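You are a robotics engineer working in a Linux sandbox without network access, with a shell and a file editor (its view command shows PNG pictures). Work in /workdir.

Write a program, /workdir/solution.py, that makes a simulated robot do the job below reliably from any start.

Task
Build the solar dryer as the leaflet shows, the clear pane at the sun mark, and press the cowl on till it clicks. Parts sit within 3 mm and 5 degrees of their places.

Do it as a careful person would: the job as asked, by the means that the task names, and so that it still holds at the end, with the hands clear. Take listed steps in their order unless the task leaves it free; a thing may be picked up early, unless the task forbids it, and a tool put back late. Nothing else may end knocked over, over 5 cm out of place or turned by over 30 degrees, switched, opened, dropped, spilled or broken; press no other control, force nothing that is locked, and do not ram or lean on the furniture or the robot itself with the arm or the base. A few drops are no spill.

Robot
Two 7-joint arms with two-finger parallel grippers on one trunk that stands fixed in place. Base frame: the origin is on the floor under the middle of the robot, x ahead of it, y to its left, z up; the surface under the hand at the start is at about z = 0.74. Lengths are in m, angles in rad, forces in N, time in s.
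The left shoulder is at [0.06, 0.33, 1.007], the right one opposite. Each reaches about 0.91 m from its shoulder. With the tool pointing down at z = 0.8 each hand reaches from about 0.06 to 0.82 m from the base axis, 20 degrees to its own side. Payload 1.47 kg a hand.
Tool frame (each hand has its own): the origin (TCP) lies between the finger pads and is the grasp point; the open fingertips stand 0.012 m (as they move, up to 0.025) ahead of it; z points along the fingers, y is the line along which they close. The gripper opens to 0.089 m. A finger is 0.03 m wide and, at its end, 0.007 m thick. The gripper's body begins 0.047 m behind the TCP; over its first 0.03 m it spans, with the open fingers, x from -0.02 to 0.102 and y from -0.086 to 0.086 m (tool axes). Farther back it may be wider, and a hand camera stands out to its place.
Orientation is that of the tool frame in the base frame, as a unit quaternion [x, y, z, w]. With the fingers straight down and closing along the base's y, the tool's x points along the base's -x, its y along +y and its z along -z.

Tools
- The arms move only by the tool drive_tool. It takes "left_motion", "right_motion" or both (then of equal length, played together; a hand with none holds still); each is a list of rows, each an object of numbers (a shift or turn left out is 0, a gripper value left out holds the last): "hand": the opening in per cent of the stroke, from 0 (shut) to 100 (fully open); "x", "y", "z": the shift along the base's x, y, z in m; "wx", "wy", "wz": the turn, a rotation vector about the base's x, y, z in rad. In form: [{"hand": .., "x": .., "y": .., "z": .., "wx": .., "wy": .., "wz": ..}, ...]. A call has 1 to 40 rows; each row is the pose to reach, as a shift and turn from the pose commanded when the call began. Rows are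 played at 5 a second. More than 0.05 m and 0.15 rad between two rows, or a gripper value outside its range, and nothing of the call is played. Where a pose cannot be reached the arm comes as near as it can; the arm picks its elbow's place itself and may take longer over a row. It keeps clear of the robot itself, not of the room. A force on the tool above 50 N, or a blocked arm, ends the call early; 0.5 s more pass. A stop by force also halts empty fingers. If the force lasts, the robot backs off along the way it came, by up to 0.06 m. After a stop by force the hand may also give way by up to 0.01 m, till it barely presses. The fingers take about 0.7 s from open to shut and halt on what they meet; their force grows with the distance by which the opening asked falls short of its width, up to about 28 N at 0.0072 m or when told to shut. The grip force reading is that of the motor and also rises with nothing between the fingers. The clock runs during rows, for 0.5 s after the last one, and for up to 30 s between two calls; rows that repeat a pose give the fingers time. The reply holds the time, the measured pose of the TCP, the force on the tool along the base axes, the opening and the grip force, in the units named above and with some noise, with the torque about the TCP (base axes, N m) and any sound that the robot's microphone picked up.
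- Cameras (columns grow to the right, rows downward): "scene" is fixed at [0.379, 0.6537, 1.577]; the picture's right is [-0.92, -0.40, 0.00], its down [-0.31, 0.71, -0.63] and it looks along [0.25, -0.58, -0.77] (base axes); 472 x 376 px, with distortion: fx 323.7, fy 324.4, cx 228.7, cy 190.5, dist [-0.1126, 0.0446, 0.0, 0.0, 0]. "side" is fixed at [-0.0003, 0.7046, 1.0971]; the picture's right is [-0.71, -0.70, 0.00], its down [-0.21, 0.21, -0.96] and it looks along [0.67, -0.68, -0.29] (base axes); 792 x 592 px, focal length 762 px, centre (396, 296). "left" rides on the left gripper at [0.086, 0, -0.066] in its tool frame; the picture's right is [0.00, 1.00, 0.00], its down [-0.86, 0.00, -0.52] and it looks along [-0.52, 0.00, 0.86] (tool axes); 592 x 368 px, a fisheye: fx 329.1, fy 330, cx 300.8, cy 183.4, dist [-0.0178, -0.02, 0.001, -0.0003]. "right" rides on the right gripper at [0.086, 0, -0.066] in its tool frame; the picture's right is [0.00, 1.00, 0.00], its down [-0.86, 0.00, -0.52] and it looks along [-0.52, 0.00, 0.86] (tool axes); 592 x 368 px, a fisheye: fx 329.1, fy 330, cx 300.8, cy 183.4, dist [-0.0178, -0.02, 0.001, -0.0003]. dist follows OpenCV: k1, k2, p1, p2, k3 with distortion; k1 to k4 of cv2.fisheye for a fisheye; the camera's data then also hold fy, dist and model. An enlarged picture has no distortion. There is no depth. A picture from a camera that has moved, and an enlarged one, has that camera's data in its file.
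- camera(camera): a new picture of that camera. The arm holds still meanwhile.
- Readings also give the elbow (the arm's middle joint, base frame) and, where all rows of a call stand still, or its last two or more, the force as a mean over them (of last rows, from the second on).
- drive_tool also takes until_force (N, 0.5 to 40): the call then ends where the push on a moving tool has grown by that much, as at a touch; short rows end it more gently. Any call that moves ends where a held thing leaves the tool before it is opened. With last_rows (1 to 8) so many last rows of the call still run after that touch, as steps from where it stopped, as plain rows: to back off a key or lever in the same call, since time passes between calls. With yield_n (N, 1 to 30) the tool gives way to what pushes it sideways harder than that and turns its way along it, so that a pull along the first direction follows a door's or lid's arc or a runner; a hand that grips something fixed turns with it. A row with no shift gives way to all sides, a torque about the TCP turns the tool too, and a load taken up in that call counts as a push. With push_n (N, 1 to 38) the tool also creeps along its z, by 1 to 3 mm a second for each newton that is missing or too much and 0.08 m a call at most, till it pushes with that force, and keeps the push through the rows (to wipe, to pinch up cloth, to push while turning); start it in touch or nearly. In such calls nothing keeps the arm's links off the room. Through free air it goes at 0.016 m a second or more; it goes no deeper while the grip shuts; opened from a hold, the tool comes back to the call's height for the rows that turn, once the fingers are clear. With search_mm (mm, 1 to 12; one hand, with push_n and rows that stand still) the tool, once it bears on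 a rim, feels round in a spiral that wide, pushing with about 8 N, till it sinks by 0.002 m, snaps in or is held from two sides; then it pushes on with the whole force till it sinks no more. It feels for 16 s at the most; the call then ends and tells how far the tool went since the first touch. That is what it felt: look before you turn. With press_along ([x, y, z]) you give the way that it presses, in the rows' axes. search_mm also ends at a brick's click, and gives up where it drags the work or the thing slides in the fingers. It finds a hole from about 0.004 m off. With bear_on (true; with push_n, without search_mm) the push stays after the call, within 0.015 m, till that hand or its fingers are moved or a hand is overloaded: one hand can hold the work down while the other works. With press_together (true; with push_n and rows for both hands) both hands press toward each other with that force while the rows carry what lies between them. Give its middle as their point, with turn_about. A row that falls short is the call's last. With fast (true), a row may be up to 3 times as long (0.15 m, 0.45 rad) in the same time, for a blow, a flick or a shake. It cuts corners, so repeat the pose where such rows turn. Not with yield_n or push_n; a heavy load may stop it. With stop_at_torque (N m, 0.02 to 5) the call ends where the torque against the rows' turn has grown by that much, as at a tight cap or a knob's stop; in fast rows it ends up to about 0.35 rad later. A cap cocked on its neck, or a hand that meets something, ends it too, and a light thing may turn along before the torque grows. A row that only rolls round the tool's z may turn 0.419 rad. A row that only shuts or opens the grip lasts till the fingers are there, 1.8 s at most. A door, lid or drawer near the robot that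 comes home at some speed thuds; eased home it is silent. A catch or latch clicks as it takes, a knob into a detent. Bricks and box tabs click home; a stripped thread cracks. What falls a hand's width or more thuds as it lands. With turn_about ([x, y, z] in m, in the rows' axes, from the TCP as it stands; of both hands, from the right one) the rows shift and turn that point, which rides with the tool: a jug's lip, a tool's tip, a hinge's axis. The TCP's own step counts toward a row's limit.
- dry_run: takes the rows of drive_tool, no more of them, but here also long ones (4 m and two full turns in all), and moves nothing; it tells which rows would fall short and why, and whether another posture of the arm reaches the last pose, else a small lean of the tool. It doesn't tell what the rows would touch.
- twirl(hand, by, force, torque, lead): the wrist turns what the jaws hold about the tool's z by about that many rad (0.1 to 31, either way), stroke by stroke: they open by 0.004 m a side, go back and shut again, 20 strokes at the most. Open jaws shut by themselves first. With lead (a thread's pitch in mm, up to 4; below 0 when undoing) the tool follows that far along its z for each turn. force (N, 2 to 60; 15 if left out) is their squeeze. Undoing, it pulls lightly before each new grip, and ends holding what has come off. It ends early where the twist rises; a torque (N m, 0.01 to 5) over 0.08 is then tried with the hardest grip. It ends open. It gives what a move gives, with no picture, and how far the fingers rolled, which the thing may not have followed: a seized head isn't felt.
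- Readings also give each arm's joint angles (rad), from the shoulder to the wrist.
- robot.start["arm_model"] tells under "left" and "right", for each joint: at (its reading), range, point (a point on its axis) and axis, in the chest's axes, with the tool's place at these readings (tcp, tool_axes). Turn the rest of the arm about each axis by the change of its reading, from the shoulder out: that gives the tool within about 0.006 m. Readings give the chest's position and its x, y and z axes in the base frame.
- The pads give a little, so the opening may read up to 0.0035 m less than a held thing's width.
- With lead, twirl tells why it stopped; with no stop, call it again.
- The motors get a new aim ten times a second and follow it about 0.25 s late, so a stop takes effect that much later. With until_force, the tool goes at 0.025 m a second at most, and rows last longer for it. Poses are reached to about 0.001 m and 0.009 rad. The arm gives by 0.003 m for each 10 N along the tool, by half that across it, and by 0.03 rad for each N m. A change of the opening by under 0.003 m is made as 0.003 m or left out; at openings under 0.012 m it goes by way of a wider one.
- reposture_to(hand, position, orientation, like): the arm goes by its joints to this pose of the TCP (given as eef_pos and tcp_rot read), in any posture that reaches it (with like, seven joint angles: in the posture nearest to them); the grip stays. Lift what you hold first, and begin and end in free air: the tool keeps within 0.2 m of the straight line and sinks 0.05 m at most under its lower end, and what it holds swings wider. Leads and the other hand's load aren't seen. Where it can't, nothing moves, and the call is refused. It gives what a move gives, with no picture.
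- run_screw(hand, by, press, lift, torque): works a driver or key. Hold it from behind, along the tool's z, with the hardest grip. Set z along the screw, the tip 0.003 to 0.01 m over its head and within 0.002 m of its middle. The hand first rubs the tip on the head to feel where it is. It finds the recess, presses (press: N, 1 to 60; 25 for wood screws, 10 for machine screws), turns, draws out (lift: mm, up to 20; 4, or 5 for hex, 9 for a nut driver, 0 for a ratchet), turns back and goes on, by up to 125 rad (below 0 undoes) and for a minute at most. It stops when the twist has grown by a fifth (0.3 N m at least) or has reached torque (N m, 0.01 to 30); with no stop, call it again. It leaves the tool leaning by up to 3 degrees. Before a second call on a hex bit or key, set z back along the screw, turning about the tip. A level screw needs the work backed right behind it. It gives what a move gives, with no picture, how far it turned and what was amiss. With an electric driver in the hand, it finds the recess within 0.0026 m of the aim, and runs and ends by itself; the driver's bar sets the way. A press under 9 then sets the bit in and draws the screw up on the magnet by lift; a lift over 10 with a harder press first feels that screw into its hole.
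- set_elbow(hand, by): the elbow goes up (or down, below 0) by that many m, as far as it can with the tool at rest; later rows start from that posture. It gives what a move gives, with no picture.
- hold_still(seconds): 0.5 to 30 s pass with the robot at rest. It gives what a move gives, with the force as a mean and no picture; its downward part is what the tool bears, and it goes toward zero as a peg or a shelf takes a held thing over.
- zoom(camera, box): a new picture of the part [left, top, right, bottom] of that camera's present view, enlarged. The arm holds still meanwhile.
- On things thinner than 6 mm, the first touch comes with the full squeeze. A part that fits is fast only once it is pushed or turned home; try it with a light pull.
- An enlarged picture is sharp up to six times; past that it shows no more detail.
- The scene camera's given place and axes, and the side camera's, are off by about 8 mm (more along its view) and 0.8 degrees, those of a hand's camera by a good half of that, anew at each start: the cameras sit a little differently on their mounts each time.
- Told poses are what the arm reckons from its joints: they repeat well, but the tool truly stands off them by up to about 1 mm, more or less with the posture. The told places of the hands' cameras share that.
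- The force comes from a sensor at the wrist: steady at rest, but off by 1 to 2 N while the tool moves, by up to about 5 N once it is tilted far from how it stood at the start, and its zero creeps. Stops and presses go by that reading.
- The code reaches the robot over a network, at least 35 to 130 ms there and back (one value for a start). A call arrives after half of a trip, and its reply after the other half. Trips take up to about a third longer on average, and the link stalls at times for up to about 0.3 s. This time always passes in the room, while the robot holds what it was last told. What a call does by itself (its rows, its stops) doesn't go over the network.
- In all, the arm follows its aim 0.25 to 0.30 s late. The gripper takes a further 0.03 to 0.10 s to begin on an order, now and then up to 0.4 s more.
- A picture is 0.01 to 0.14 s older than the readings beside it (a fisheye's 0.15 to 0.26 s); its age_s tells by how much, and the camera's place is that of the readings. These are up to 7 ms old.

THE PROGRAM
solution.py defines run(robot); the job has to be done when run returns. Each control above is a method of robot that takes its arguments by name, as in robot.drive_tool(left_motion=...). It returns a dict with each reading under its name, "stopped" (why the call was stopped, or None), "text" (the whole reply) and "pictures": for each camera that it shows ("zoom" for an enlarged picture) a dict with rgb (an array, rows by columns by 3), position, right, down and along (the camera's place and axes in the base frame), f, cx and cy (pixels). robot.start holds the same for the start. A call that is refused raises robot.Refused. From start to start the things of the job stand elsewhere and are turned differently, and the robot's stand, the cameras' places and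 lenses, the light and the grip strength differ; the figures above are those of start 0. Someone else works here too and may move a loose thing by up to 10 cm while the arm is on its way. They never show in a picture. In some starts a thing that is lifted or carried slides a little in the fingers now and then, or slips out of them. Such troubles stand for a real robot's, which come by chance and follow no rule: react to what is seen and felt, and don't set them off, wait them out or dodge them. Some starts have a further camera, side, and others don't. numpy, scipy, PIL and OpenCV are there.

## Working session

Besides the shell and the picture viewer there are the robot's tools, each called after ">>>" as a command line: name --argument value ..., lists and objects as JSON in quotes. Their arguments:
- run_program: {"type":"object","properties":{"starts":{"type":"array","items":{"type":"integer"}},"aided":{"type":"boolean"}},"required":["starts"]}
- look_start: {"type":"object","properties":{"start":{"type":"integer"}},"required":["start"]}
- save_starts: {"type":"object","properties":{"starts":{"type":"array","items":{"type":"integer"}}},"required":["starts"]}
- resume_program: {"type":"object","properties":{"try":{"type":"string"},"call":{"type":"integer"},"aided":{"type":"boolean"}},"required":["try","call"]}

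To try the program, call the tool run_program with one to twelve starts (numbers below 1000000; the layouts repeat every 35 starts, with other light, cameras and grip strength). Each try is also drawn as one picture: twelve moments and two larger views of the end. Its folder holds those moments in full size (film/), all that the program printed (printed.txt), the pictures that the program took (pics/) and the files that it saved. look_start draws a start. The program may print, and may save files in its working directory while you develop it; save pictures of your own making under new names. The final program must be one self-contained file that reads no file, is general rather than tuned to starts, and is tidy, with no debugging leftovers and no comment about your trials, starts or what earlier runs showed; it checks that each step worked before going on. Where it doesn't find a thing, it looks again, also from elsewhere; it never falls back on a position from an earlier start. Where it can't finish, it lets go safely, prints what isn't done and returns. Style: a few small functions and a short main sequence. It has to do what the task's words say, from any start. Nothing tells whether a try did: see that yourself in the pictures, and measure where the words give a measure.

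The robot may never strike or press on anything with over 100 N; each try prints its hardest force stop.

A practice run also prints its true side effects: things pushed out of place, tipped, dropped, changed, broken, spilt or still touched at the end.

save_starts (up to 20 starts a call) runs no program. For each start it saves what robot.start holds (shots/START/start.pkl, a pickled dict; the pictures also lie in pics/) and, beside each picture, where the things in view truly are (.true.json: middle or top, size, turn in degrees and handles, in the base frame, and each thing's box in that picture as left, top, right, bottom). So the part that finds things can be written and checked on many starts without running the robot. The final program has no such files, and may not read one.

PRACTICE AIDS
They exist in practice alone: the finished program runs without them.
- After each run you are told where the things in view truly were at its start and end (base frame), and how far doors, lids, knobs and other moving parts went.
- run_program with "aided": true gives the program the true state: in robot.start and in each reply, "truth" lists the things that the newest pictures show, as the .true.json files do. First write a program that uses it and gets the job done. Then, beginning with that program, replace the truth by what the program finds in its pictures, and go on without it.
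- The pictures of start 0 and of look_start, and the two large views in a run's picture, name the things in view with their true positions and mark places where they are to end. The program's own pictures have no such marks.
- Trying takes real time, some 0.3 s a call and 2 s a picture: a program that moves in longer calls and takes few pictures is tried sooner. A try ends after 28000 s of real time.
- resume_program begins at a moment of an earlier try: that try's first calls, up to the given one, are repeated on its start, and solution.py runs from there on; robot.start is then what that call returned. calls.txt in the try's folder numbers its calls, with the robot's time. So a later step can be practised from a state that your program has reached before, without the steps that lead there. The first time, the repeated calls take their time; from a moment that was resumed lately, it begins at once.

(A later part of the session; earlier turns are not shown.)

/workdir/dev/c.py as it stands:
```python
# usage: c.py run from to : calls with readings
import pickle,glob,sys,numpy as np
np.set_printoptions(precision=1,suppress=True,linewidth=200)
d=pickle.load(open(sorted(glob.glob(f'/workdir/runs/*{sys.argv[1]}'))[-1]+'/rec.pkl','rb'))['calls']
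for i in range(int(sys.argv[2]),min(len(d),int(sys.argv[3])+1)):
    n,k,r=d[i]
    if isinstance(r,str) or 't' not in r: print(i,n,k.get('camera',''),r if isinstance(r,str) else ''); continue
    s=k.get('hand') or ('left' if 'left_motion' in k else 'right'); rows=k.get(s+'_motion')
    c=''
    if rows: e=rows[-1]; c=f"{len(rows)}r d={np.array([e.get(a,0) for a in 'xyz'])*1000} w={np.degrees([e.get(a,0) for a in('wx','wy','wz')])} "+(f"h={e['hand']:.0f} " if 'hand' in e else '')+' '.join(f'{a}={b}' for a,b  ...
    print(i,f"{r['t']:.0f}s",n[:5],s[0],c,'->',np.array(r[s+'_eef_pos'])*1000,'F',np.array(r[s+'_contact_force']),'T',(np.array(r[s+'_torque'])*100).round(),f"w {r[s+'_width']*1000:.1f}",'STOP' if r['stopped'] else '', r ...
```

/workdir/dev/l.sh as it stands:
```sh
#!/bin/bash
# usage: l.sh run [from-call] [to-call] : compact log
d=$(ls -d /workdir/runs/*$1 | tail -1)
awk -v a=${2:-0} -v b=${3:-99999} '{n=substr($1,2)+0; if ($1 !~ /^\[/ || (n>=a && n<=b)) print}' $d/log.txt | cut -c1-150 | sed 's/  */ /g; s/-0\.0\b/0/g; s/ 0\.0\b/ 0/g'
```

>>> run_program --starts '[17,19,6,38,40,42,47,35]' --aided true

```text
start 17: the program ran to its end; ended at 1067 s after 594 calls; force stops 0; side effects: none; picture: runs/023_start17/film.png
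truly, at the start (base frame, m): dryer base middle [0.705, -0.007, 0.753], turned -92.0 degrees; heat stone middle [0.475, 0.389, 0.751], turned -157.0 degrees; grooved post middle [0.59, 0.45, 0.829], turned -94.0 degrees; grooved post middle [0.645, 0.446, 0.829], turned 86.0 degrees; grooved post middle [0.7, 0.443, 0.829], turned -4.0 degrees; grooved post middle [0.754, 0.439, 0.829], turned -94.0 degrees; runner wall middle [0.766, 0.326, 0.813], turned 167.0 degrees; runner wall middle [0.728, 0.159, 0.813], turned -13.0 degrees; black panel middle [0.752, 0.264, 0.814], turned -13.0 degrees; clear pane middle [0.741, 0.217, 0.814], turned -13.0 degrees; drying sieve middle [0.547, 0.244, 0.749], turned -151.0 degrees; drying sieve middle [0.503, -0.203, 0.749], turned -98.0 degrees; dryer roof middle [0.706, -0.263, 0.753], turned -86.0 degrees; chimney pipe middle [0.611, -0.504, 0.775], turned -68.0 degrees; stem thermometer middle [0.88, -0.381, 0.761], turned 33.0 degrees; chimney cowl middle [0.714, -0.483, 0.76], turned -112.0 degrees
truly, at the end (base frame, m): dryer base middle [0.581, 0.001, 0.753], turned -90.0 degrees; heat stone middle [0.58, 0.001, 0.773], turned 90.0 degrees; grooved post middle [0.646, 0.086, 0.831], turned 180.0 degrees; grooved post middle [0.646, -0.084, 0.831], turned 90.0 degrees; grooved post middle [0.515, -0.084, 0.831], turned 0.0 degrees; grooved post middle [0.516, 0.086, 0.831], turned -90.0 degrees; runner wall middle [0.58, -0.074, 0.83], turned -180.0 degrees; runner wall middle [0.582, 0.076, 0.83], turned 0.0 degrees; black panel middle [0.646, 0.001, 0.83], turned -90.0 degrees; clear pane middle [0.516, 0.001, 0.83], turned -90.0 degrees; drying sieve middle [0.581, 0.001, 0.859], turned -90.0 degrees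; drying sieve middle [0.581, 0.0, 0.815], turned -90.0 degrees; dryer roof middle [0.58, 0.001, 0.915], turned -90.0 degrees; chimney pipe middle [0.581, 0.001, 0.944], turned -58.0 degrees; stem thermometer middle [0.55, -0.059, 0.901], turned -11.0 degrees; chimney cowl middle [0.581, 0.001, 0.989], turned -103.0 degrees
[54] Trying again: the base was not gripped.
[591] The solar dryer is built.

start 19: the program ran to its end; ended at 1202 s after 707 calls; force stops 0; side effects: none; picture: runs/023_start19/film.png
truly, at the start (base frame, m): dryer base middle [0.663, 0.004, 0.753], turned -88.0 degrees; heat stone middle [0.598, 0.511, 0.751], turned 172.0 degrees; grooved post middle [0.583, 0.409, 0.829], turned -95.0 degrees; grooved post middle [0.638, 0.404, 0.829], turned 85.0 degrees; grooved post middle [0.693, 0.399, 0.829], turned -5.0 degrees; grooved post middle [0.747, 0.394, 0.829], turned -95.0 degrees; runner wall middle [0.705, 0.331, 0.813], turned 175.0 degrees; runner wall middle [0.689, 0.16, 0.813], turned -5.0 degrees; black panel middle [0.699, 0.268, 0.814], turned -5.0 degrees; clear pane middle [0.695, 0.22, 0.814], turned -5.0 degrees; drying sieve middle [0.488, 0.06, 0.749], turned 96.0 degrees; drying sieve middle [0.522, -0.208, 0.749], turned -99.0 degrees; dryer roof middle [0.726, -0.242, 0.753], turned -88.0 degrees; chimney pipe middle [0.674, -0.459, 0.775], turned 95.0 degrees; stem thermometer middle [0.472, -0.335, 0.761], turned -51.0 degrees; chimney cowl middle [0.824, -0.465, 0.76], turned 60.0 degrees
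truly, at the end (base frame, m): dryer base middle [0.565, 0.0, 0.753], turned -90.0 degrees; heat stone middle [0.565, 0.0, 0.773], turned 90.0 degrees; grooved post middle [0.63, 0.085, 0.831], turned 179.0 degrees; grooved post middle [0.63, -0.085, 0.831], turned 90.0 degrees; grooved post middle [0.5, -0.085, 0.831], turned 0.0 degrees; grooved post middle [0.5, 0.085, 0.831], turned -90.0 degrees; runner wall middle [0.565, -0.075, 0.83], turned -180.0 degrees; runner wall middle [0.565, 0.075, 0.83], turned 0.0 degrees; black panel middle [0.63, 0.0, 0.83], turned -90.0 degrees; clear pane middle [0.501, 0.0, 0.83], turned -90.0 degrees; drying sieve middle [0.564, 0.0, 0.859], turned 90.0 degrees; drying sieve middle [0.566, 0.0, 0.815], turned -90.0 degrees; dryer roof middle [0.564, 0.001, 0.915], turned -90.0 degrees; chimney pipe middle [0.565, 0.0, 0.944], turned 106.0 degrees; stem thermometer middle [0.535, -0.059, 0.901], turned -90.0 degrees; chimney cowl middle [0.565, 0.0, 0.989], turned 71.0 degrees
[368] Trying again: the sieve was not gripped.
[546] Trying again: the roof hangs askew.
[704] The solar dryer is built.

start 6: the program ran to its end; ended at 748 s after 357 calls; force stops 0; side effects: none; picture: runs/023_start6/film.png
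truly, at the start (base frame, m): dryer base middle [0.696, -0.042, 0.753], turned -91.0 degrees; heat stone middle [0.76, 0.474, 0.751], turned -13.0 degrees; grooved post middle [0.599, 0.356, 0.829], turned -91.0 degrees; grooved post middle [0.654, 0.356, 0.829], turned 89.0 degrees; grooved post middle [0.709, 0.355, 0.829], turned -1.0 degrees; grooved post middle [0.764, 0.355, 0.829], turned -91.0 degrees; runner wall middle [0.701, 0.279, 0.813], turned 174.0 degrees; runner wall middle [0.684, 0.109, 0.813], turned -6.0 degrees; black panel middle [0.695, 0.216, 0.814], turned -6.0 degrees; clear pane middle [0.69, 0.169, 0.814], turned -6.0 degrees; drying sieve middle [0.509, 0.128, 0.749], turned -83.0 degrees; drying sieve middle [0.511, -0.156, 0.749], turned 179.0 degrees; dryer roof middle [0.711, -0.304, 0.753], turned 86.0 degrees; chimney pipe middle [0.718, -0.482, 0.775], turned 113.0 degrees; stem thermometer middle [0.475, -0.338, 0.76], turned 23.0 degrees; chimney cowl middle [0.633, -0.477, 0.76], turned -53.0 degrees
truly, at the end (base frame, m): dryer base middle [0.696, -0.042, 0.753], turned -91.0 degrees; heat stone middle [0.696, -0.043, 0.773], turned -91.0 degrees; grooved post middle [0.6, 0.356, 0.829], turned -91.0 degrees; grooved post middle [0.655, 0.356, 0.829], turned 89.0 degrees; grooved post middle [0.759, -0.129, 0.831], turned 89.0 degrees; grooved post middle [0.765, 0.355, 0.829], turned -91.0 degrees; runner wall middle [0.701, 0.279, 0.813], turned 174.0 degrees; runner wall middle [0.684, 0.109, 0.813], turned -6.0 degrees; black panel middle [0.695, 0.216, 0.814], turned -6.0 degrees; clear pane middle [0.69, 0.169, 0.814], turned -6.0 degrees; drying sieve middle [0.509, 0.128, 0.749], turned -83.0 degrees; drying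 sieve middle [0.511, -0.156, 0.749], turned 179.0 degrees; dryer roof middle [0.711, -0.304, 0.753], turned 86.0 degrees; chimney pipe middle [0.718, -0.482, 0.775], turned 113.0 degrees; stem thermometer middle [0.475, -0.338, 0.76], turned 23.0 degrees; chimney cowl middle [0.633, -0.477, 0.76], turned -53.0 degrees
solution.py:2063: UserWarning: Gimbal lock detected. Setting third angle to zero since it is not possible to uniquely determine all angles.
  if after: after(r, c, *a, **k)
[162] Trying again: the post slipped out.
[205] Trying again: the post was not found.
[243] Trying again: the post was not found.
[281] Trying again: the post was not found.
[319] Trying again: the post was not found.
[356] Stopped: the post was not found. Not done: post, post, post, right runner wall, left runner wall, black panel, lower sieve, upper sieve, clear pane, roof, pipe, cowl, thermometer.

start 38: the program ran to its end; ended at 1078 s after 624 calls; force stops 0; side effects: none; picture: runs/023_start38/film.png
truly, at the start (base frame, m): dryer base middle [0.565, 0.015, 0.753], turned 2.0 degrees; heat stone middle [0.446, 0.465, 0.751], turned -83.0 degrees; grooved post middle [0.621, 0.392, 0.829], turned -83.0 degrees; grooved post middle [0.675, 0.398, 0.829], turned 97.0 degrees; grooved post middle [0.73, 0.405, 0.829], turned 7.0 degrees; grooved post middle [0.785, 0.411, 0.829], turned -83.0 degrees; runner wall middle [0.672, 0.316, 0.813], turned -175.0 degrees; runner wall middle [0.688, 0.146, 0.813], turned 5.0 degrees; black panel middle [0.678, 0.254, 0.814], turned 5.0 degrees; clear pane middle [0.682, 0.206, 0.814], turned 5.0 degrees; drying sieve middle [0.491, 0.219, 0.749], turned -70.0 degrees; drying sieve middle [0.455, -0.186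, 0.749], turned 84.0 degrees; dryer roof middle [0.644, -0.226, 0.753], turned -97.0 degrees; chimney pipe middle [0.816, -0.499, 0.775], turned 62.0 degrees; stem thermometer middle [0.578, -0.389, 0.761], turned 179.0 degrees; chimney cowl middle [0.656, -0.438, 0.76], turned -3.0 degrees
truly, at the end (base frame, m): dryer base middle [0.49, 0.031, 0.753], turned -90.0 degrees; heat stone middle [0.491, 0.031, 0.773], turned -90.0 degrees; grooved post middle [0.425, -0.054, 0.831], turned 0.0 degrees; grooved post middle [0.556, 0.116, 0.831], turned -180.0 degrees; grooved post middle [0.555, -0.054, 0.831], turned 90.0 degrees; grooved post middle [0.426, 0.116, 0.831], turned -90.0 degrees; runner wall middle [0.49, -0.044, 0.83], turned -180.0 degrees; runner wall middle [0.49, 0.106, 0.83], turned 0.0 degrees; black panel middle [0.555, 0.031, 0.83], turned -90.0 degrees; clear pane middle [0.425, 0.031, 0.83], turned -90.0 degrees; drying sieve middle [0.491, 0.031, 0.815], turned -90.0 degrees; drying sieve middle [0.49, 0.031, 0.859], turned 90.0 degrees; dryer roof middle [0.491, 0.032, 0.915], turned -90.0 degrees; chimney pipe middle [0.491, 0.032, 0.944], turned 72.0 degrees; stem thermometer middle [0.461, -0.028, 0.901], turned -90.0 degrees; chimney cowl middle [0.491, 0.032, 0.989], turned 7.0 degrees
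[622] The solar dryer is built.

start 40: the program ran to its end; ended at 1109 s after 627 calls; force stops 0; side effects: none; picture: runs/023_start40/film.png
truly, at the start (base frame, m): dryer base middle [0.689, -0.14, 0.753], turned 81.0 degrees; heat stone middle [0.868, 0.334, 0.751], turned -166.0 degrees; grooved post middle [0.51, 0.3, 0.829], turned -66.0 degrees; grooved post middle [0.56, 0.322, 0.829], turned 114.0 degrees; grooved post middle [0.61, 0.345, 0.829], turned 24.0 degrees; grooved post middle [0.66, 0.367, 0.829], turned -66.0 degrees; runner wall middle [0.685, 0.222, 0.813], turned -170.0 degrees; runner wall middle [0.714, 0.053, 0.813], turned 10.0 degrees; black panel middle [0.696, 0.159, 0.814], turned 10.0 degrees; clear pane middle [0.704, 0.112, 0.814], turned 10.0 degrees; drying sieve middle [0.512, 0.085, 0.749], turned -92.0 degrees; drying sieve middle [0.492, -0.307, 0.749], turned -79.0 degrees; dryer roof middle [0.913, -0.383, 0.753], turned 85.0 degrees; chimney pipe middle [0.625, -0.536, 0.775], turned -72.0 degrees; stem thermometer middle [0.51, -0.545, 0.761], turned -159.0 degrees; chimney cowl middle [0.7, -0.335, 0.76], turned 139.0 degrees
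truly, at the end (base frame, m): dryer base middle [0.535, -0.075, 0.753], turned -90.0 degrees; heat stone middle [0.536, -0.075, 0.773], turned 90.0 degrees; grooved post middle [0.471, 0.01, 0.831], turned -90.0 degrees; grooved post middle [0.471, -0.16, 0.831], turned 0.0 degrees; grooved post middle [0.601, 0.01, 0.831], turned -180.0 degrees; grooved post middle [0.601, -0.16, 0.831], turned 90.0 degrees; runner wall middle [0.536, -0.149, 0.83], turned 180.0 degrees; runner wall middle [0.536, 0.0, 0.83], turned 0.0 degrees; black panel middle [0.601, -0.075, 0.83], turned -90.0 degrees; clear pane middle [0.471, -0.074, 0.83], turned -90.0 degrees; drying sieve middle [0.537, -0.075, 0.815], turned -90.0 degrees; drying sieve middle [0.537, -0.075, 0.859], turned 90.0 degrees; dryer roof middle [0.536, -0.074, 0.915], turned -90.0 degrees; chimney pipe middle [0.536, -0.074, 0.944], turned -83.0 degrees; stem thermometer middle [0.506, -0.133, 0.901], turned -90.0 degrees; chimney cowl middle [0.536, -0.074, 0.989], turned 127.0 degrees
[624] The solar dryer is built.

start 42: the program ran to its end; ended at 997 s after 551 calls; force stops 0; side effects: none; picture: runs/023_start42/film.png
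truly, at the start (base frame, m): dryer base middle [0.578, -0.117, 0.753], turned -95.0 degrees; heat stone middle [0.33, 0.265, 0.751], turned -111.0 degrees; grooved post middle [0.417, 0.308, 0.829], turned -68.0 degrees; grooved post middle [0.468, 0.328, 0.829], turned 112.0 degrees; grooved post middle [0.519, 0.349, 0.829], turned 22.0 degrees; grooved post middle [0.57, 0.37, 0.829], turned -68.0 degrees; runner wall middle [0.546, 0.233, 0.813], turned -177.0 degrees; runner wall middle [0.554, 0.062, 0.813], turned 3.0 degrees; black panel middle [0.549, 0.17, 0.814], turned 3.0 degrees; clear pane middle [0.552, 0.122, 0.814], turned 3.0 degrees; drying sieve middle [0.359, 0.112, 0.749], turned 24.0 degrees; drying sieve middle [0.367, -0.157, 0.749], turned 116.0 degrees; dryer roof middle [0.57, -0.397, 0.753], turned -88.0 degrees; chimney pipe middle [0.348, -0.366, 0.775], turned -170.0 degrees; stem thermometer middle [0.399, -0.527, 0.761], turned 173.0 degrees; chimney cowl middle [0.753, -0.557, 0.76], turned 139.0 degrees
truly, at the end (base frame, m): dryer base middle [0.578, -0.117, 0.753], turned -95.0 degrees; heat stone middle [0.578, -0.116, 0.773], turned -95.0 degrees; grooved post middle [0.65, -0.038, 0.831], turned 175.0 degrees; grooved post middle [0.521, -0.026, 0.831], turned -96.0 degrees; grooved post middle [0.506, -0.196, 0.831], turned -5.0 degrees; grooved post middle [0.636, -0.207, 0.831], turned 85.0 degrees; runner wall middle [0.572, -0.191, 0.83], turned 175.0 degrees; runner wall middle [0.585, -0.042, 0.83], turned -5.0 degrees; black panel middle [0.643, -0.122, 0.83], turned 85.0 degrees; clear pane middle [0.514, -0.111, 0.83], turned 85.0 degrees; drying sieve middle [0.579, -0.116, 0.859], turned 85.0 degrees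; drying sieve middle [0.58, -0.117, 0.815], turned 85.0 degrees; dryer roof middle [0.579, -0.116, 0.915], turned -95.0 degrees; chimney pipe middle [0.58, -0.117, 0.944], turned -166.0 degrees; stem thermometer middle [0.544, -0.174, 0.901], turned -95.0 degrees; chimney cowl middle [0.58, -0.117, 0.989], turned 144.0 degrees
[549] The solar dryer is built.

start 47: the program ran to its end; ended at 886 s after 463 calls; force stops 0; side effects: dryer side0 on the floor; picture: runs/023_start47/film.png
truly, at the start (base frame, m): dryer base middle [0.645, 0.0, 0.753], turned -90.0 degrees; heat stone middle [0.425, 0.275, 0.751], turned 54.0 degrees; grooved post middle [0.552, 0.4, 0.829], turned -90.0 degrees; grooved post middle [0.608, 0.4, 0.829], turned 90.0 degrees; grooved post middle [0.662, 0.4, 0.829], turned 0.0 degrees; grooved post middle [0.717, 0.4, 0.829], turned -90.0 degrees; runner wall middle [0.56, 0.322, 0.813], turned -166.0 degrees; runner wall middle [0.601, 0.155, 0.813], turned 14.0 degrees; black panel middle [0.575, 0.26, 0.814], turned 14.0 degrees; clear pane middle [0.586, 0.214, 0.814], turned 14.0 degrees; drying sieve middle [0.639, 0.514, 0.749], turned -174.0 degrees; drying sieve middle [0.464, -0.249, 0.749], turned -87.0 degrees; dryer roof middle [0.668, -0.27, 0.753], turned -91.0 degrees; chimney pipe middle [0.788, -0.426, 0.775], turned 17.0 degrees; stem thermometer middle [0.506, -0.458, 0.761], turned 155.0 degrees; chimney cowl middle [0.65, -0.537, 0.76], turned 31.0 degrees
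truly, at the end (base frame, m): dryer base middle [0.596, -0.008, 0.753], turned -91.0 degrees; heat stone middle [0.597, -0.009, 0.773], turned 89.0 degrees; grooved post middle [0.532, 0.077, 0.831], turned -91.0 degrees; grooved post middle [0.662, 0.076, 0.831], turned 179.0 degrees; grooved post middle [0.531, -0.093, 0.831], turned -1.0 degrees; grooved post middle [0.66, -0.094, 0.831], turned 90.0 degrees; runner wall middle [0.487, -0.198, 0.012], turned -86.0 degrees; runner wall middle [0.601, 0.156, 0.813], turned 14.0 degrees; black panel middle [0.574, 0.262, 0.814], turned 14.0 degrees; clear pane middle [0.586, 0.216, 0.814], turned 14.0 degrees; drying sieve middle [0.639, 0.514, 0.749], turned -174.0 degrees; drying sieve middle [0.464, -0.249, 0.749], turned -87.0 degrees; dryer roof middle [0.668, -0.27, 0.753], turned -91.0 degrees; chimney pipe middle [0.788, -0.426, 0.775], turned 17.0 degrees; stem thermometer middle [0.506, -0.458, 0.761], turned 155.0 degrees; chimney cowl middle [0.65, -0.537, 0.76], turned 31.0 degrees
[246] Trying again: the runner wall slipped out.
[309] Trying again: the hands did not meet.
[356] Trying again: the runner wall was not found.
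[390] Trying again: the runner wall was not found.
[425] Trying again: the runner wall was not found.
[462] Stopped: the runner wall was not found. Not done: right runner wall, left runner wall, black panel, lower sieve, upper sieve, clear pane, roof, pipe, cowl, thermometer.

start 35: the program ran to its end; ended at 1123 s after 621 calls; force stops 0; side effects: none; picture: runs/023_start35/film.png
truly, at the start (base frame, m): dryer base middle [0.681, -0.062, 0.753], turned -177.0 degrees; heat stone middle [0.455, 0.397, 0.751], turned -112.0 degrees; grooved post middle [0.543, 0.394, 0.829], turned -88.0 degrees; grooved post middle [0.598, 0.396, 0.829], turned 92.0 degrees; grooved post middle [0.653, 0.398, 0.829], turned 2.0 degrees; grooved post middle [0.708, 0.4, 0.829], turned -88.0 degrees; runner wall middle [0.655, 0.247, 0.813], turned -177.0 degrees; runner wall middle [0.664, 0.076, 0.813], turned 3.0 degrees; black panel middle [0.659, 0.184, 0.814], turned 3.0 degrees; clear pane middle [0.661, 0.136, 0.814], turned 3.0 degrees; drying sieve middle [0.469, 0.186, 0.749], turned 23.0 degrees; drying sieve middle [0.466, -0.124, 0.749], turned 10.0 degrees; dryer roof middle [0.658, -0.311, 0.753], turned -91.0 degrees; chimney pipe middle [0.853, -0.438, 0.775], turned 78.0 degrees; stem thermometer middle [0.757, -0.523, 0.761], turned -146.0 degrees; chimney cowl middle [0.59, -0.512, 0.76], turned 6.0 degrees
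truly, at the end (base frame, m): dryer base middle [0.49, -0.061, 0.753], turned -90.0 degrees; heat stone middle [0.491, -0.061, 0.773], turned 90.0 degrees; grooved post middle [0.425, 0.025, 0.831], turned -91.0 degrees; grooved post middle [0.555, 0.024, 0.831], turned 180.0 degrees; grooved post middle [0.555, -0.146, 0.831], turned 90.0 degrees; grooved post middle [0.425, -0.145, 0.831], turned 0.0 degrees; runner wall middle [0.489, -0.135, 0.83], turned 180.0 degrees; runner wall middle [0.49, 0.014, 0.83], turned 0.0 degrees; black panel middle [0.554, -0.06, 0.83], turned -90.0 degrees; clear pane middle [0.425, -0.06, 0.83], turned -90.0 degrees; drying sieve middle [0.49, -0.062, 0.815], turned 90.0 degrees; drying sieve middle [0.49, -0.06, 0.859], turned 90.0 degrees; dryer roof middle [0.491, -0.059, 0.915], turned -90.0 degrees; chimney pipe middle [0.491, -0.059, 0.944], turned 67.0 degrees; stem thermometer middle [0.461, -0.119, 0.901], turned -90.0 degrees; chimney cowl middle [0.491, -0.059, 0.989], turned 16.0 degrees
[218] Trying again: the post does not sit right.
[619] The solar dryer is built.
```

```bash
cd /workdir
dev/l.sh 023_start6 45 56 | cut -c1-130; dev/l.sh 023_start6 150 206; python dev/c.py 023_start6 157 165 | cut -c1-170
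```

```text
[47 98s] fit#60.. best thermometer 0.33 d= 11.0 -0.8 7.9 -25.6 -2.0 95.2
[47 98s] fit#104.. best thermometer 31.19 d= 0 0.1 -0.1 0.6 -0.5 0
[47 98s] fit#106 thermometer rrr 0.38 d= -0.1 -0.1 0 0.2 -0.2 0
[47 98s] examine#60 thermometer 0.31 from [ 477. -337. 751.] to [ 474. -339. 745.] lean 178
[47 98s] FOUND thermometer True [ 474. -339. 760.] lean 178 yaw -0 truth [ 475. -338. 760.] tilt 180 yaw 23.0
[47 98s] site 695.8 -43.5 740.0 0 0 -91.3 []
[47 98s] MOUNT stone
[47 98s] plan stone left cost 0.47 pick [755. 476. 774.] hd -11 tilt 18 put [696. -39. 796.] hd -91
[50 121s] fit#107 stone + l 0.62 d= -0.1 1.4 0 0 0 -1.1
[50 121s] plan stone left cost 0.31 pick [755. 475. 774.] hd -12 tilt 18 put [696. -39. 796.] hd -91
[53 126s] fit#108 stone + l 0.53 d= 1.7 0.4 0 0 0 0
[55 131s] took, width 0.048
[56 133s] way [753 475 912] [750 426 912] [750 426 974] [731 135 974] [725 38 974] [725 38 912] [721 30 912] [721 30 859] [702 -22
[151 288s] fit#161 stand + l 0.71 d= 0.1 0.4 0 0 0 -0.1
[151 288s] fit#162 post l 0.72 d= 0.1 0 0 0 0 0.2
[151 288s] plan post None
[151 288s] plan post left cost 0.87 pick [655. 363. 892.] hd -91 tilt 26 put [755. 40. 895.] hd -1
[153 292s] fit#163 stand + l 0.75 d= 0.3 -0.9 0 0 0 0.2
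[153 292s] fit#164 post l 0.77 d= -0.2 0 0 0 0 0.2
[153 292s] plan post left cost 0.74 pick [654. 364. 892.] hd -90 tilt 26 put [755. 40. 895.] hd -1
[156 296s] fit#165 stand + l 0.79 d= 0.4 -0.3 0 0 0 0
[156 296s] fit#166 post l 0.78 d= 0 -0.1 0 -0.1 0 0.1
[158 301s] took, width 0.024
[160 305s] drawn load 0.30
[160 305s] way [654 364 937] [662 342 937] [ 662 342 1056] [ 764 82 1056] [764 82 937] [755 43 937] [754 40 937]
[162 306s] stopped: stopped in row 1 (left hand): the held thing left the tool; the commanded pose is now the measured one
[162 306s] !! Trying again: the post slipped out.
[171 319s] fit#167 base + r 0.61 d= -0.3 -0.1 0 0 0 -0.1
[171 319s] fit#168 base + r 0.61 d= 0 0 0 0 0 0
[192 357s] fit#175.. best post 0.07 d= -83.9 24.6 136.7 -157.8 -20.9 -61.0
[192 357s] fit#187.. best post 7.15 d= -1.4 0.7 7.7 -0.1 0.7 0.5
[192 357s] fit#195 post lll 0.16 d= 0.9 1.7 -2.5 -0.8 0.6 -0.2
[192 357s] examine#175 post 0.07 from [663. 371. 824.] to [670. 323. 827.] lean 21
[199 376s] fit#196.. best post 0.11 d= -5.8 -1.2 168.7 -179.5 3.4 -140.5
[199 376s] fit#208.. best post 15.85 d= -0.6 0 153.8 180.0 0.2 179.9
[199 376s] fit#216 post rrr 0.38 d= 0.1 0 0 0 -0.1 0
[199 376s] examine#196 post 0.13 from [620. -44. 774.] to [618. -29. 774.] lean 88
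[205 394s] fit#217.. best post 0.14 d= 5.5 2.7 28.0 3.3 0.9 -24.6
[205 394s] fit#229.. best post 16.63 d= 0 -0.2 0.3 -0.2 0 -0.1
[205 394s] fit#237 post rrr 0.41 d= 0.2 -0.2 0.1 -0.2 0.1 0.5
[205 394s] examine#217 post 0.15 from [766. -47. 775.] to [771. -19. 775.] lean 90
[205 394s] FOUND post False [-0. 0. 83.] lean 0 yaw 0 truth [600. 356. 829.] tilt 0 yaw -91.0
[205 394s] !! Trying again: the post was not found.
157 299s drive l 13r d=[ -0.5   0.2 -60. ] w=[ 0.  -0.1  0.1] until_force=7 -> [654.1 363.8 892.7] F [-0.7  0.8  0.2] T [-8. -8.  6.] w 37.7  
158 301s drive l 5r d=[0. 0. 0.] w=[0. 0. 0.] h=0  -> [654.  363.8 892.6] F [-0.7  0.8 -0.1] T [-12.  -9.   4.] w 24.0  
159 302s drive l 1r d=[-0.5  0.1  0.2] w=[-0.   0.   0.1]  -> [654.  363.8 892.6] F [-0.7  0.9  0.3] T [-10.  -9.   4.] w 24.0  
160 305s drive l 11r d=[ 0.  0. 21.] w=[0. 0. 0.]  -> [653.1 363.9 913.7] F [-0.8  0.4  0. ] T [ -1. -10.   6.] w 24.0  
161 306s drive l 1r d=[ 0.   0.  23.5] w=[0. 0. 0.]  -> [653.2 364.1 937.1] F [-0.7  0.9  0.3] T [-9. -9.  4.] w 24.0  
162 306s drive l 1r d=[  8.5 -21.7   0. ] w=[-0.  -0.   3.4]  -> [657.9 353.9 937.2] F [-0.4  0.8  0.3] T [-7. -7.  4.] w 0.0 STOP 
163 308s hold_ r  -> [ 349.7 -519.4 1149.9] F [ 0.5 -0.4  0. ] T [5. 7. 4.] w 88.3  
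164 308s drive l 1r d=[0. 0. 0.] w=[0. 0. 0.] until_force=5 -> [657.9 353.7 937.3] F [-0.8  0.5  0.6] T [ -3. -10.   4.] w 0.0  
165 310s drive l 3r d=[0. 0. 0.] w=[0. 0. 0.] h=40  -> [657.9 353.7 937.6] F [-0.9  0.5  1. ] T [ -6. -10.   6.] w 36.0  
```

```bash
cd /workdir && dev/l.sh 023_start47 236 358 | grep -v "fit#.*post"; python dev/c.py 023_start47 240 248 | cut -c1-170;  python dev/c.py 023_start47 278 320 | cut -c1-170
```

```text
[238 406s] fit#140 rack + l 0.73 d= 0.2 -0.2 0 0 0 -0.1
[238 406s] fit#141 runner wall l 0.65 d= 0.1 0.7 0 0.3 0 -0.1
[238 406s] plan right runner wall left cost 0.25 pick [556. 315. 879.] hd 15 tilt 18 put [589. -94. 895.] hd -1
[241 409s] fit#142 rack + l 0.73 d= -0.2 -0.1 0 0 0 0.1
[241 409s] fit#143 runner wall l 0.74 d= 0.1 -0.6 0 -0.3 0 0.1
[243 415s] took, width 0.0039
[245 419s] drawn load 0.70
[245 419s] way [557 308 924] [526 293 924] [513 287 924] [ 513 287 1075] [ 567 18 1075] [ 589 -94 1075]
[246 420s] !! Trying again: the runner wall slipped out.
[248 422s] stopped: stopped in row 1 (left hand): the held thing left the tool; the commanded pose is now the measured one
[255 433s] fit#144 base + r 0.75 d= -0.3 0.4 0 0 0 0.1
[255 433s] fit#145 base + r 0.75 d= 0 0 0 0 0 0
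[276 471s] fit#152.. best runner wall 0.30 d= -3.6 35.8 12.9 23.9 6.4 -10.2
[276 471s] fit#158.. best runner wall 92.85 d= 1.1 5.1 0.3 -4.5 0.4 -176.7
[276 471s] fit#162 runner wall lll 0.65 d= 0.1 0.6 0 -1.3 -0.1 1.6
[276 471s] examine#152 runner wall 0.55 from [550. 372. 770.] to [550. 367. 778.] lean 104
[276 471s] FOUND runner wall True [549. 369. 769.] lean 104 yaw -166 truth [549. 369. 769.] tilt 75 yaw -166.0
[276 471s] MOUNT right runner wall
[276 471s] plan right runner wall None
[276 471s] plan None left cost 1.06 pick [495. 422. 797.] hd 14 tilt 76 put [495. 422. 797.] hd 14
[278 481s] fit#163 runner wall + l 0.53 d= -1.0 -1.5 0 0 0 -2.2
[278 481s] plan right runner wall None
[278 481s] plan right runner wall None
[278 481s] plan None left cost 0.91 pick [497. 426. 797.] hd 12 tilt 76 put [497. 426. 797.] hd 12
[281 485s] fit#164 runner wall + l 0.54 d= 4.0 -1.8 0 0 0 -6.5
[283 491s] took, width 0.0039
[284 492s] meet right seat True cost 0.01 599.2 67.7 1079.7 -100.6 64.5 168.3 grip -3.1 0 132.2 180.0 -10.0 0
[289 502s] fit#165.. best runner wall 0.58 d= -1.0 0.2 3.3 -0.3 -1.4 0.1
[289 502s] fit#166.. best runner wall 39.30 d= 0.1 0 136.2 180.0 0.1 0
[289 502s] fit#170 runner wall lr 0.64 d= 0 0 -0.1 0 0 0
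[289 502s] HANDED to left 0.0039
[289 502s] plan right runner wall None
[289 502s] meet right seat False cost 0.00 597.2 -68.0 1074.9 91.0 60.6 -178.7 grip 0 0 -0.8 0 0 180.0
[295 512s] fit#171.. best runner wall 0.55 d= 0.9 -1.0 -0.3 -0.1 -1.5 0
[295 512s] fit#172.. best runner wall 45.18 d= -0.4 0 0.2 -0.1 -0.2 -180.0
[295 512s] fit#176 runner wall lr 0.62 d= 0.1 0 0.1 0 -0.1 0
[295 512s] HANDED to left 0.0039
[295 512s] plan right runner wall None
[295 512s] meet right seat False cost 0.00 596.5 -68.0 1074.4 90.1 60.0 180.0 grip 0 0 -0.8 0 0 180.0
[298 517s] REFUSED reposture_to it found no way there; nothing moved
[300 520s] REFUSED reposture_to it found no way there; nothing moved
[304 529s] fit#177.. best runner wall 0.50 d= 0.6 -2.9 -2.5 1.6 0.2 0.2
[304 529s] fit#178.. best runner wall 31.41 d= 0 0 -0.3 0 0.1 180.0
[304 529s] fit#182 runner wall lr 0.49 d= 0 0 -0.1 0 0 0
[304 529s] HANDED to left 0.0039
[304 529s] plan right runner wall None
[304 529s] meet right seat False cost 0.00 597.7 -68.0 1073.7 89.0 59.9 179.9 grip 0 0 -0.8 0 0 180.0
[307 535s] REFUSED reposture_to it found no way there; nothing moved
[308 535s] REFUSED reposture_to it found no way there; nothing moved
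[309 538s] TEXT left hand out of reach, approached as far as the arm can: row 14 (row 14: joint 7 at its end (1 is at the shoulder); short by 0.005 
[309 538s] !! Trying again: the hands did not meet.
[310 540s] plan place None
[310 540s] plan table None
[310 540s] plan table None
[310 540s] plan table None
[310 540s] plan table None
[310 540s] plan table None
[310 540s] plan table None
[310 540s] plan table None
[310 540s] plan table None
[313 549s] TEXT heard: thud, thud
[314 550s] TEXT heard: thud
[319 561s] fit#183 base + r 0.73 d= -0.4 -0.2 0 0 0 0
[319 561s] fit#184 base + r 0.73 d= 0 0 0 0 0 0
[340 603s] fit#191.. best runner wall 0.09 d= 63.1 -18.2 -2.9 -6.3 -2.4 -27.9
[340 603s] fit#197.. best runner wall 22.29 d= 0.5 -1.6 0 -0.3 -0.1 0.6
[340 603s] fit#201 runner wall rrr 0.25 d= 0.1 -0.4 0 -0.1 0 0.2
[340 603s] examine#191 runner wall 0.09 from [630. -7. 775.] to [565. -9. 778.] lean 85
[347 621s] fit#202.. best runner wall 0.08 d= -2.4 21.9 -23.6 13.8 -2.1 25.5
[347 621s] fit#208.. best runner wall 22.14 d= 1.2 1.0 131.4 -179.2 -0.9 179.6
[347 621s] fit#212 runner wall lll 0.32 d= 0 -0.4 0.1 0.1 0.1 0.1
[347 621s] examine#202 runner wall 0.12 from [587. 207. 774.] to [585. 237. 778.] lean 81
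[356 643s] fit#213.. best runner wall 0.09 d= 78.8 11.9 103.0 -172.3 -48.8 176.1
[356 643s] fit#219.. best runner wall 22.69 d= -0.8 0 0.3 -0.3 1.0 1.4
[356 643s] fit#223 runner wall rrr 0.25 d= 0.3 0.1 0.1 -0.4 0.1 0.2
[356 643s] examine#213 runner wall 0.09 from [903. -44. 740.] to [931. -40. 745.] lean 89
[356 643s] FOUND runner wall False [-0. 10. 68.] lean 0 yaw 0 truth [ 487. -198. 12.] tilt 90 yaw -86.0
[356 643s] !! Trying again: the runner wall was not found.
240 409s drive l 5r d=[  0.    0.  -70.1] w=[0. 0. 0.]  -> [554.7 318.2 939.6] F [ 0.4  0.2 -0.4] T [-3.  3.  0.] w 26.4  
241 zoom left 
242 413s drive l 12r d=[  0.6  -3.4 -59.9] w=[-0.3 -0.   0.2] until_force=7 -> [556.  314.9 879.2] F [ 0.9 -0.1 -0.2] T [ 0. 11.  1.] w 26.4  
243 415s drive l 5r d=[0. 0. 0.] w=[0. 0. 0.] h=0  -> [555.8 314.7 878.8] F [ 0.4 -0.8 -0.1] T [-6.  2.  6.] w 3.9  
244 416s drive l 3r d=[ 1.6 -6.9 -0.3] w=[ 3.4  0.8 -0.1]  -> [557.8 307.7 878.8] F [ 0.1  0.1 -0.5] T [-2.  0.  0.] w 3.9  
245 419s drive l 11r d=[ 0.  0. 21.] w=[0. 0. 0.]  -> [557.4 307.5 900.5] F [ 0.3  0.1 -1.1] T [-2.  2.  0.] w 3.9  
246 420s drive l 1r d=[ 0.   0.  23.5] w=[0. 0. 0.]  -> [556.7 306.9 923.5] F [ 0.3 -0.1 -0.3] T [2. 2. 1.] w 0.9  
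247 421s hold_ r  -> [ 350.7 -519.5 1149.7] F [0.2 0.  0.8] T [0. 8. 0.] w 88.5  
248 422s drive l 1r d=[0. 0. 0.] w=[0. 0. 0.] until_force=5 -> [557.  307.1 923.5] F [ 0.4  0.2 -0.4] T [-3.  2.  0.] w 0.0 STOP 
278 zoom left 
279 483s drive l 1r d=[4.8 4.6 0. ] w=[ 0.  -0.  -2.2] h=27  -> [474.7 479.3 979.7] F [ 0.8  0.5 -0.9] T [-15.  -1. -13.] w 24.3  
280 485s drive l 8r d=[   0.     0.  -167.6] w=[0. 0. 0.]  -> [475.4 479.  812.3] F [ 0.4  0.5 -1. ] T [-17.  -3.  -8.] w 24.3  
281 zoom left 
282 489s drive l 12r d=[ 24.8 -47.1 -15.1] w=[ 0.  -0.  -6.5] until_force=7 -> [500.1 432.3 797.5] F [ 0.6  0.4 -1.2] T [-19.  -1. -10.] w 24.3  
283 491s drive l 5r d=[0. 0. 0.] w=[0. 0. 0.] h=0  -> [500.  432.3 797.9] F [0.6 0.2 0.3] T [-26. -18. -10.] w 3.9  
284 492s drive l 4r d=[-5.4 18.6  5. ] w=[0. 0. 0.]  -> [494.6 450.8 802.3] F [ 0.8  0.4 -1.5] T [-13.   3. -11.] w 3.9  
285 495s drive l 10r d=[  0.   0. 272.] w=[0. 0. 0.]  -> [ 494.7  450.3 1074.5] F [ 0.5  0.6 -1.6] T [-15.   3.  -8.] w 3.9  
286 498s repos l  -> [ 581.4   72.7 1043. ] F [ 0.4  0.3 -1.4] T [-9.  2. -8.] w 3.9  
287 502s repos r  -> [ 599.  -154.4 1079.3] F [0.8 0.  1.1] T [-14.   5.  11.] w 88.5  
288 zoom left 
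289 zoom right 
290 507s repos r  -> [ 349.7 -520.4 1150.1] F [ 0.  -0.3  0.4] T [4. 3. 3.] w 88.5  
291 508s drive l 2r d=[ 0.   0.  31.6] w=[0. 0. 0.]  -> [ 581.8   73.  1074.4] F [ 0.5  0.6 -1.4] T [-10.   0.  -8.] w 3.9  
292 510s repos l  -> [ 574.9   72.6 1036.8] F [ 0.4  0.7 -1.5] T [-11.   0.  -8.] w 3.9  
293 512s repos r  -> [ 597.9 -158.9 1076.1] F [0.7 0.1 0.8] T [-11.   4.  10.] w 88.5  
294 zoom left 
295 zoom right 
296 516s repos r  -> [ 350.7 -519.7 1150. ] F [-0.1  0.4  0.6] T [-7.  2. -3.] w 88.5  
297 517s drive l 2r d=[ 0.  0. 37.] w=[0. 0. 0.]  -> [ 575.5   73.1 1074.6] F [ 0.5  0.3 -1.5] T [-11.  -1.  -8.] w 3.9  
298 reposture_to  it found no way there; nothing moved
299 520s repos l  -> [ 351.2  519.7 1150.1] F [ 0.3 -0.4 -0.8] T [6. 4. 4.] w 3.9  
300 reposture_to  it found no way there; nothing moved
301 526s drive l 21r d=[ 270.1 -447.6  -37.6] w=[-76.1 107.2  83.1]  -> [ 620.5   72.3 1113.6] F [ 0.4  0.5 -1.5] T [-11.  -3.  -7.] w 3.9  
302 529s repos r  -> [ 596.1 -158.9 1074.7] F [0.3 0.2 0.7] T [-7.  4.  4.] w 88.5  
303 zoom left 
304 zoom right 
305 533s repos r  -> [ 350.8 -519.3 1149.7] F [ 0.1 -0.1  0.4] T [2. 3. 1.] w 88.5  
306 535s drive l 1r d=[0. 0. 0.] w=[0. 0. 0.]  -> [ 620.4   72.4 1112.3] F [ 0.5  0.3 -1.5] T [-12.  -3.  -8.] w 3.9  
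307 reposture_to  it found no way there; nothing moved
308 reposture_to  it found no way there; nothing moved
309 538s drive l 25r d=[-42.2   2.8 -79.8] w=[  1.  179.8  -0.7]  -> [ 598.    73.4 1072.6] F [ 0.3  0.1 -1.4] T [-9. -4. -5.] w 3.9  
310 540s hold_ r  -> [ 350.8 -519.4 1149.8] F [-0.1  0.   0.3] T [-1.  1.  0.] w 88.5  
311 546s drive l 25r d=[   0.    0. -125.] w=[0. 0. 0.] until_force=5 -> [598.6  74.  947.3] F [ 0.6  0.4 -1.3] T [-8. -4. -9.] w 3.9  
312 548s drive l 25r d=[   0.    0. -125.] w=[0. 0. 0.] until_force=5 -> [598.9  73.5 930.6] F [0.  0.2 0.8] T [ 7.  3. -4.] w 3.9 STOP 
313 549s drive l 3r d=[0. 0. 0.] w=[0. 0. 0.] h=18  -> [598.1  73.9 930.9] F [ 0.8  0.5 -0.3] T [-10.  -2. -10.] w 15.9  
314 550s drive l 4r d=[-34.1   0.6  20.9] w=[0. 0. 0.]  -> [563.8  74.8 951.6] F [ 0.3  0.6 -0.8] T [-13.  -1.  -6.] w 15.9  
315 551s drive l 1r d=[0. 0. 0.] w=[0. 0. 0.]  -> [564.4  74.7 951.1] F [ 0.7  0.4 -0.8] T [-12.  -1. -12.] w 15.9  
316 553s drive l 3r d=[0. 0. 0.] w=[0. 0. 0.] h=100  -> [564.8  74.5 952.7] F [1.1 0.9 3.2] T [ -5.   8. -13.] w 88.5  
317 558s repos l  -> [ 350.   520.2 1150.6] F [ 0.6 -0.3 -0.1] T [3. 6. 2.] w 88.8  
318 561s repos r  -> [ 459.2  -91.2 1099.6] F [0.3 0.2 0.5] T [-5.  8. -2.] w 88.5  
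319 zoom right 
320 565s repos r  -> [ 350.4 -519.  1150.2] F [0.  0.  0.5] T [-1.  4.  0.] w 88.5  
```

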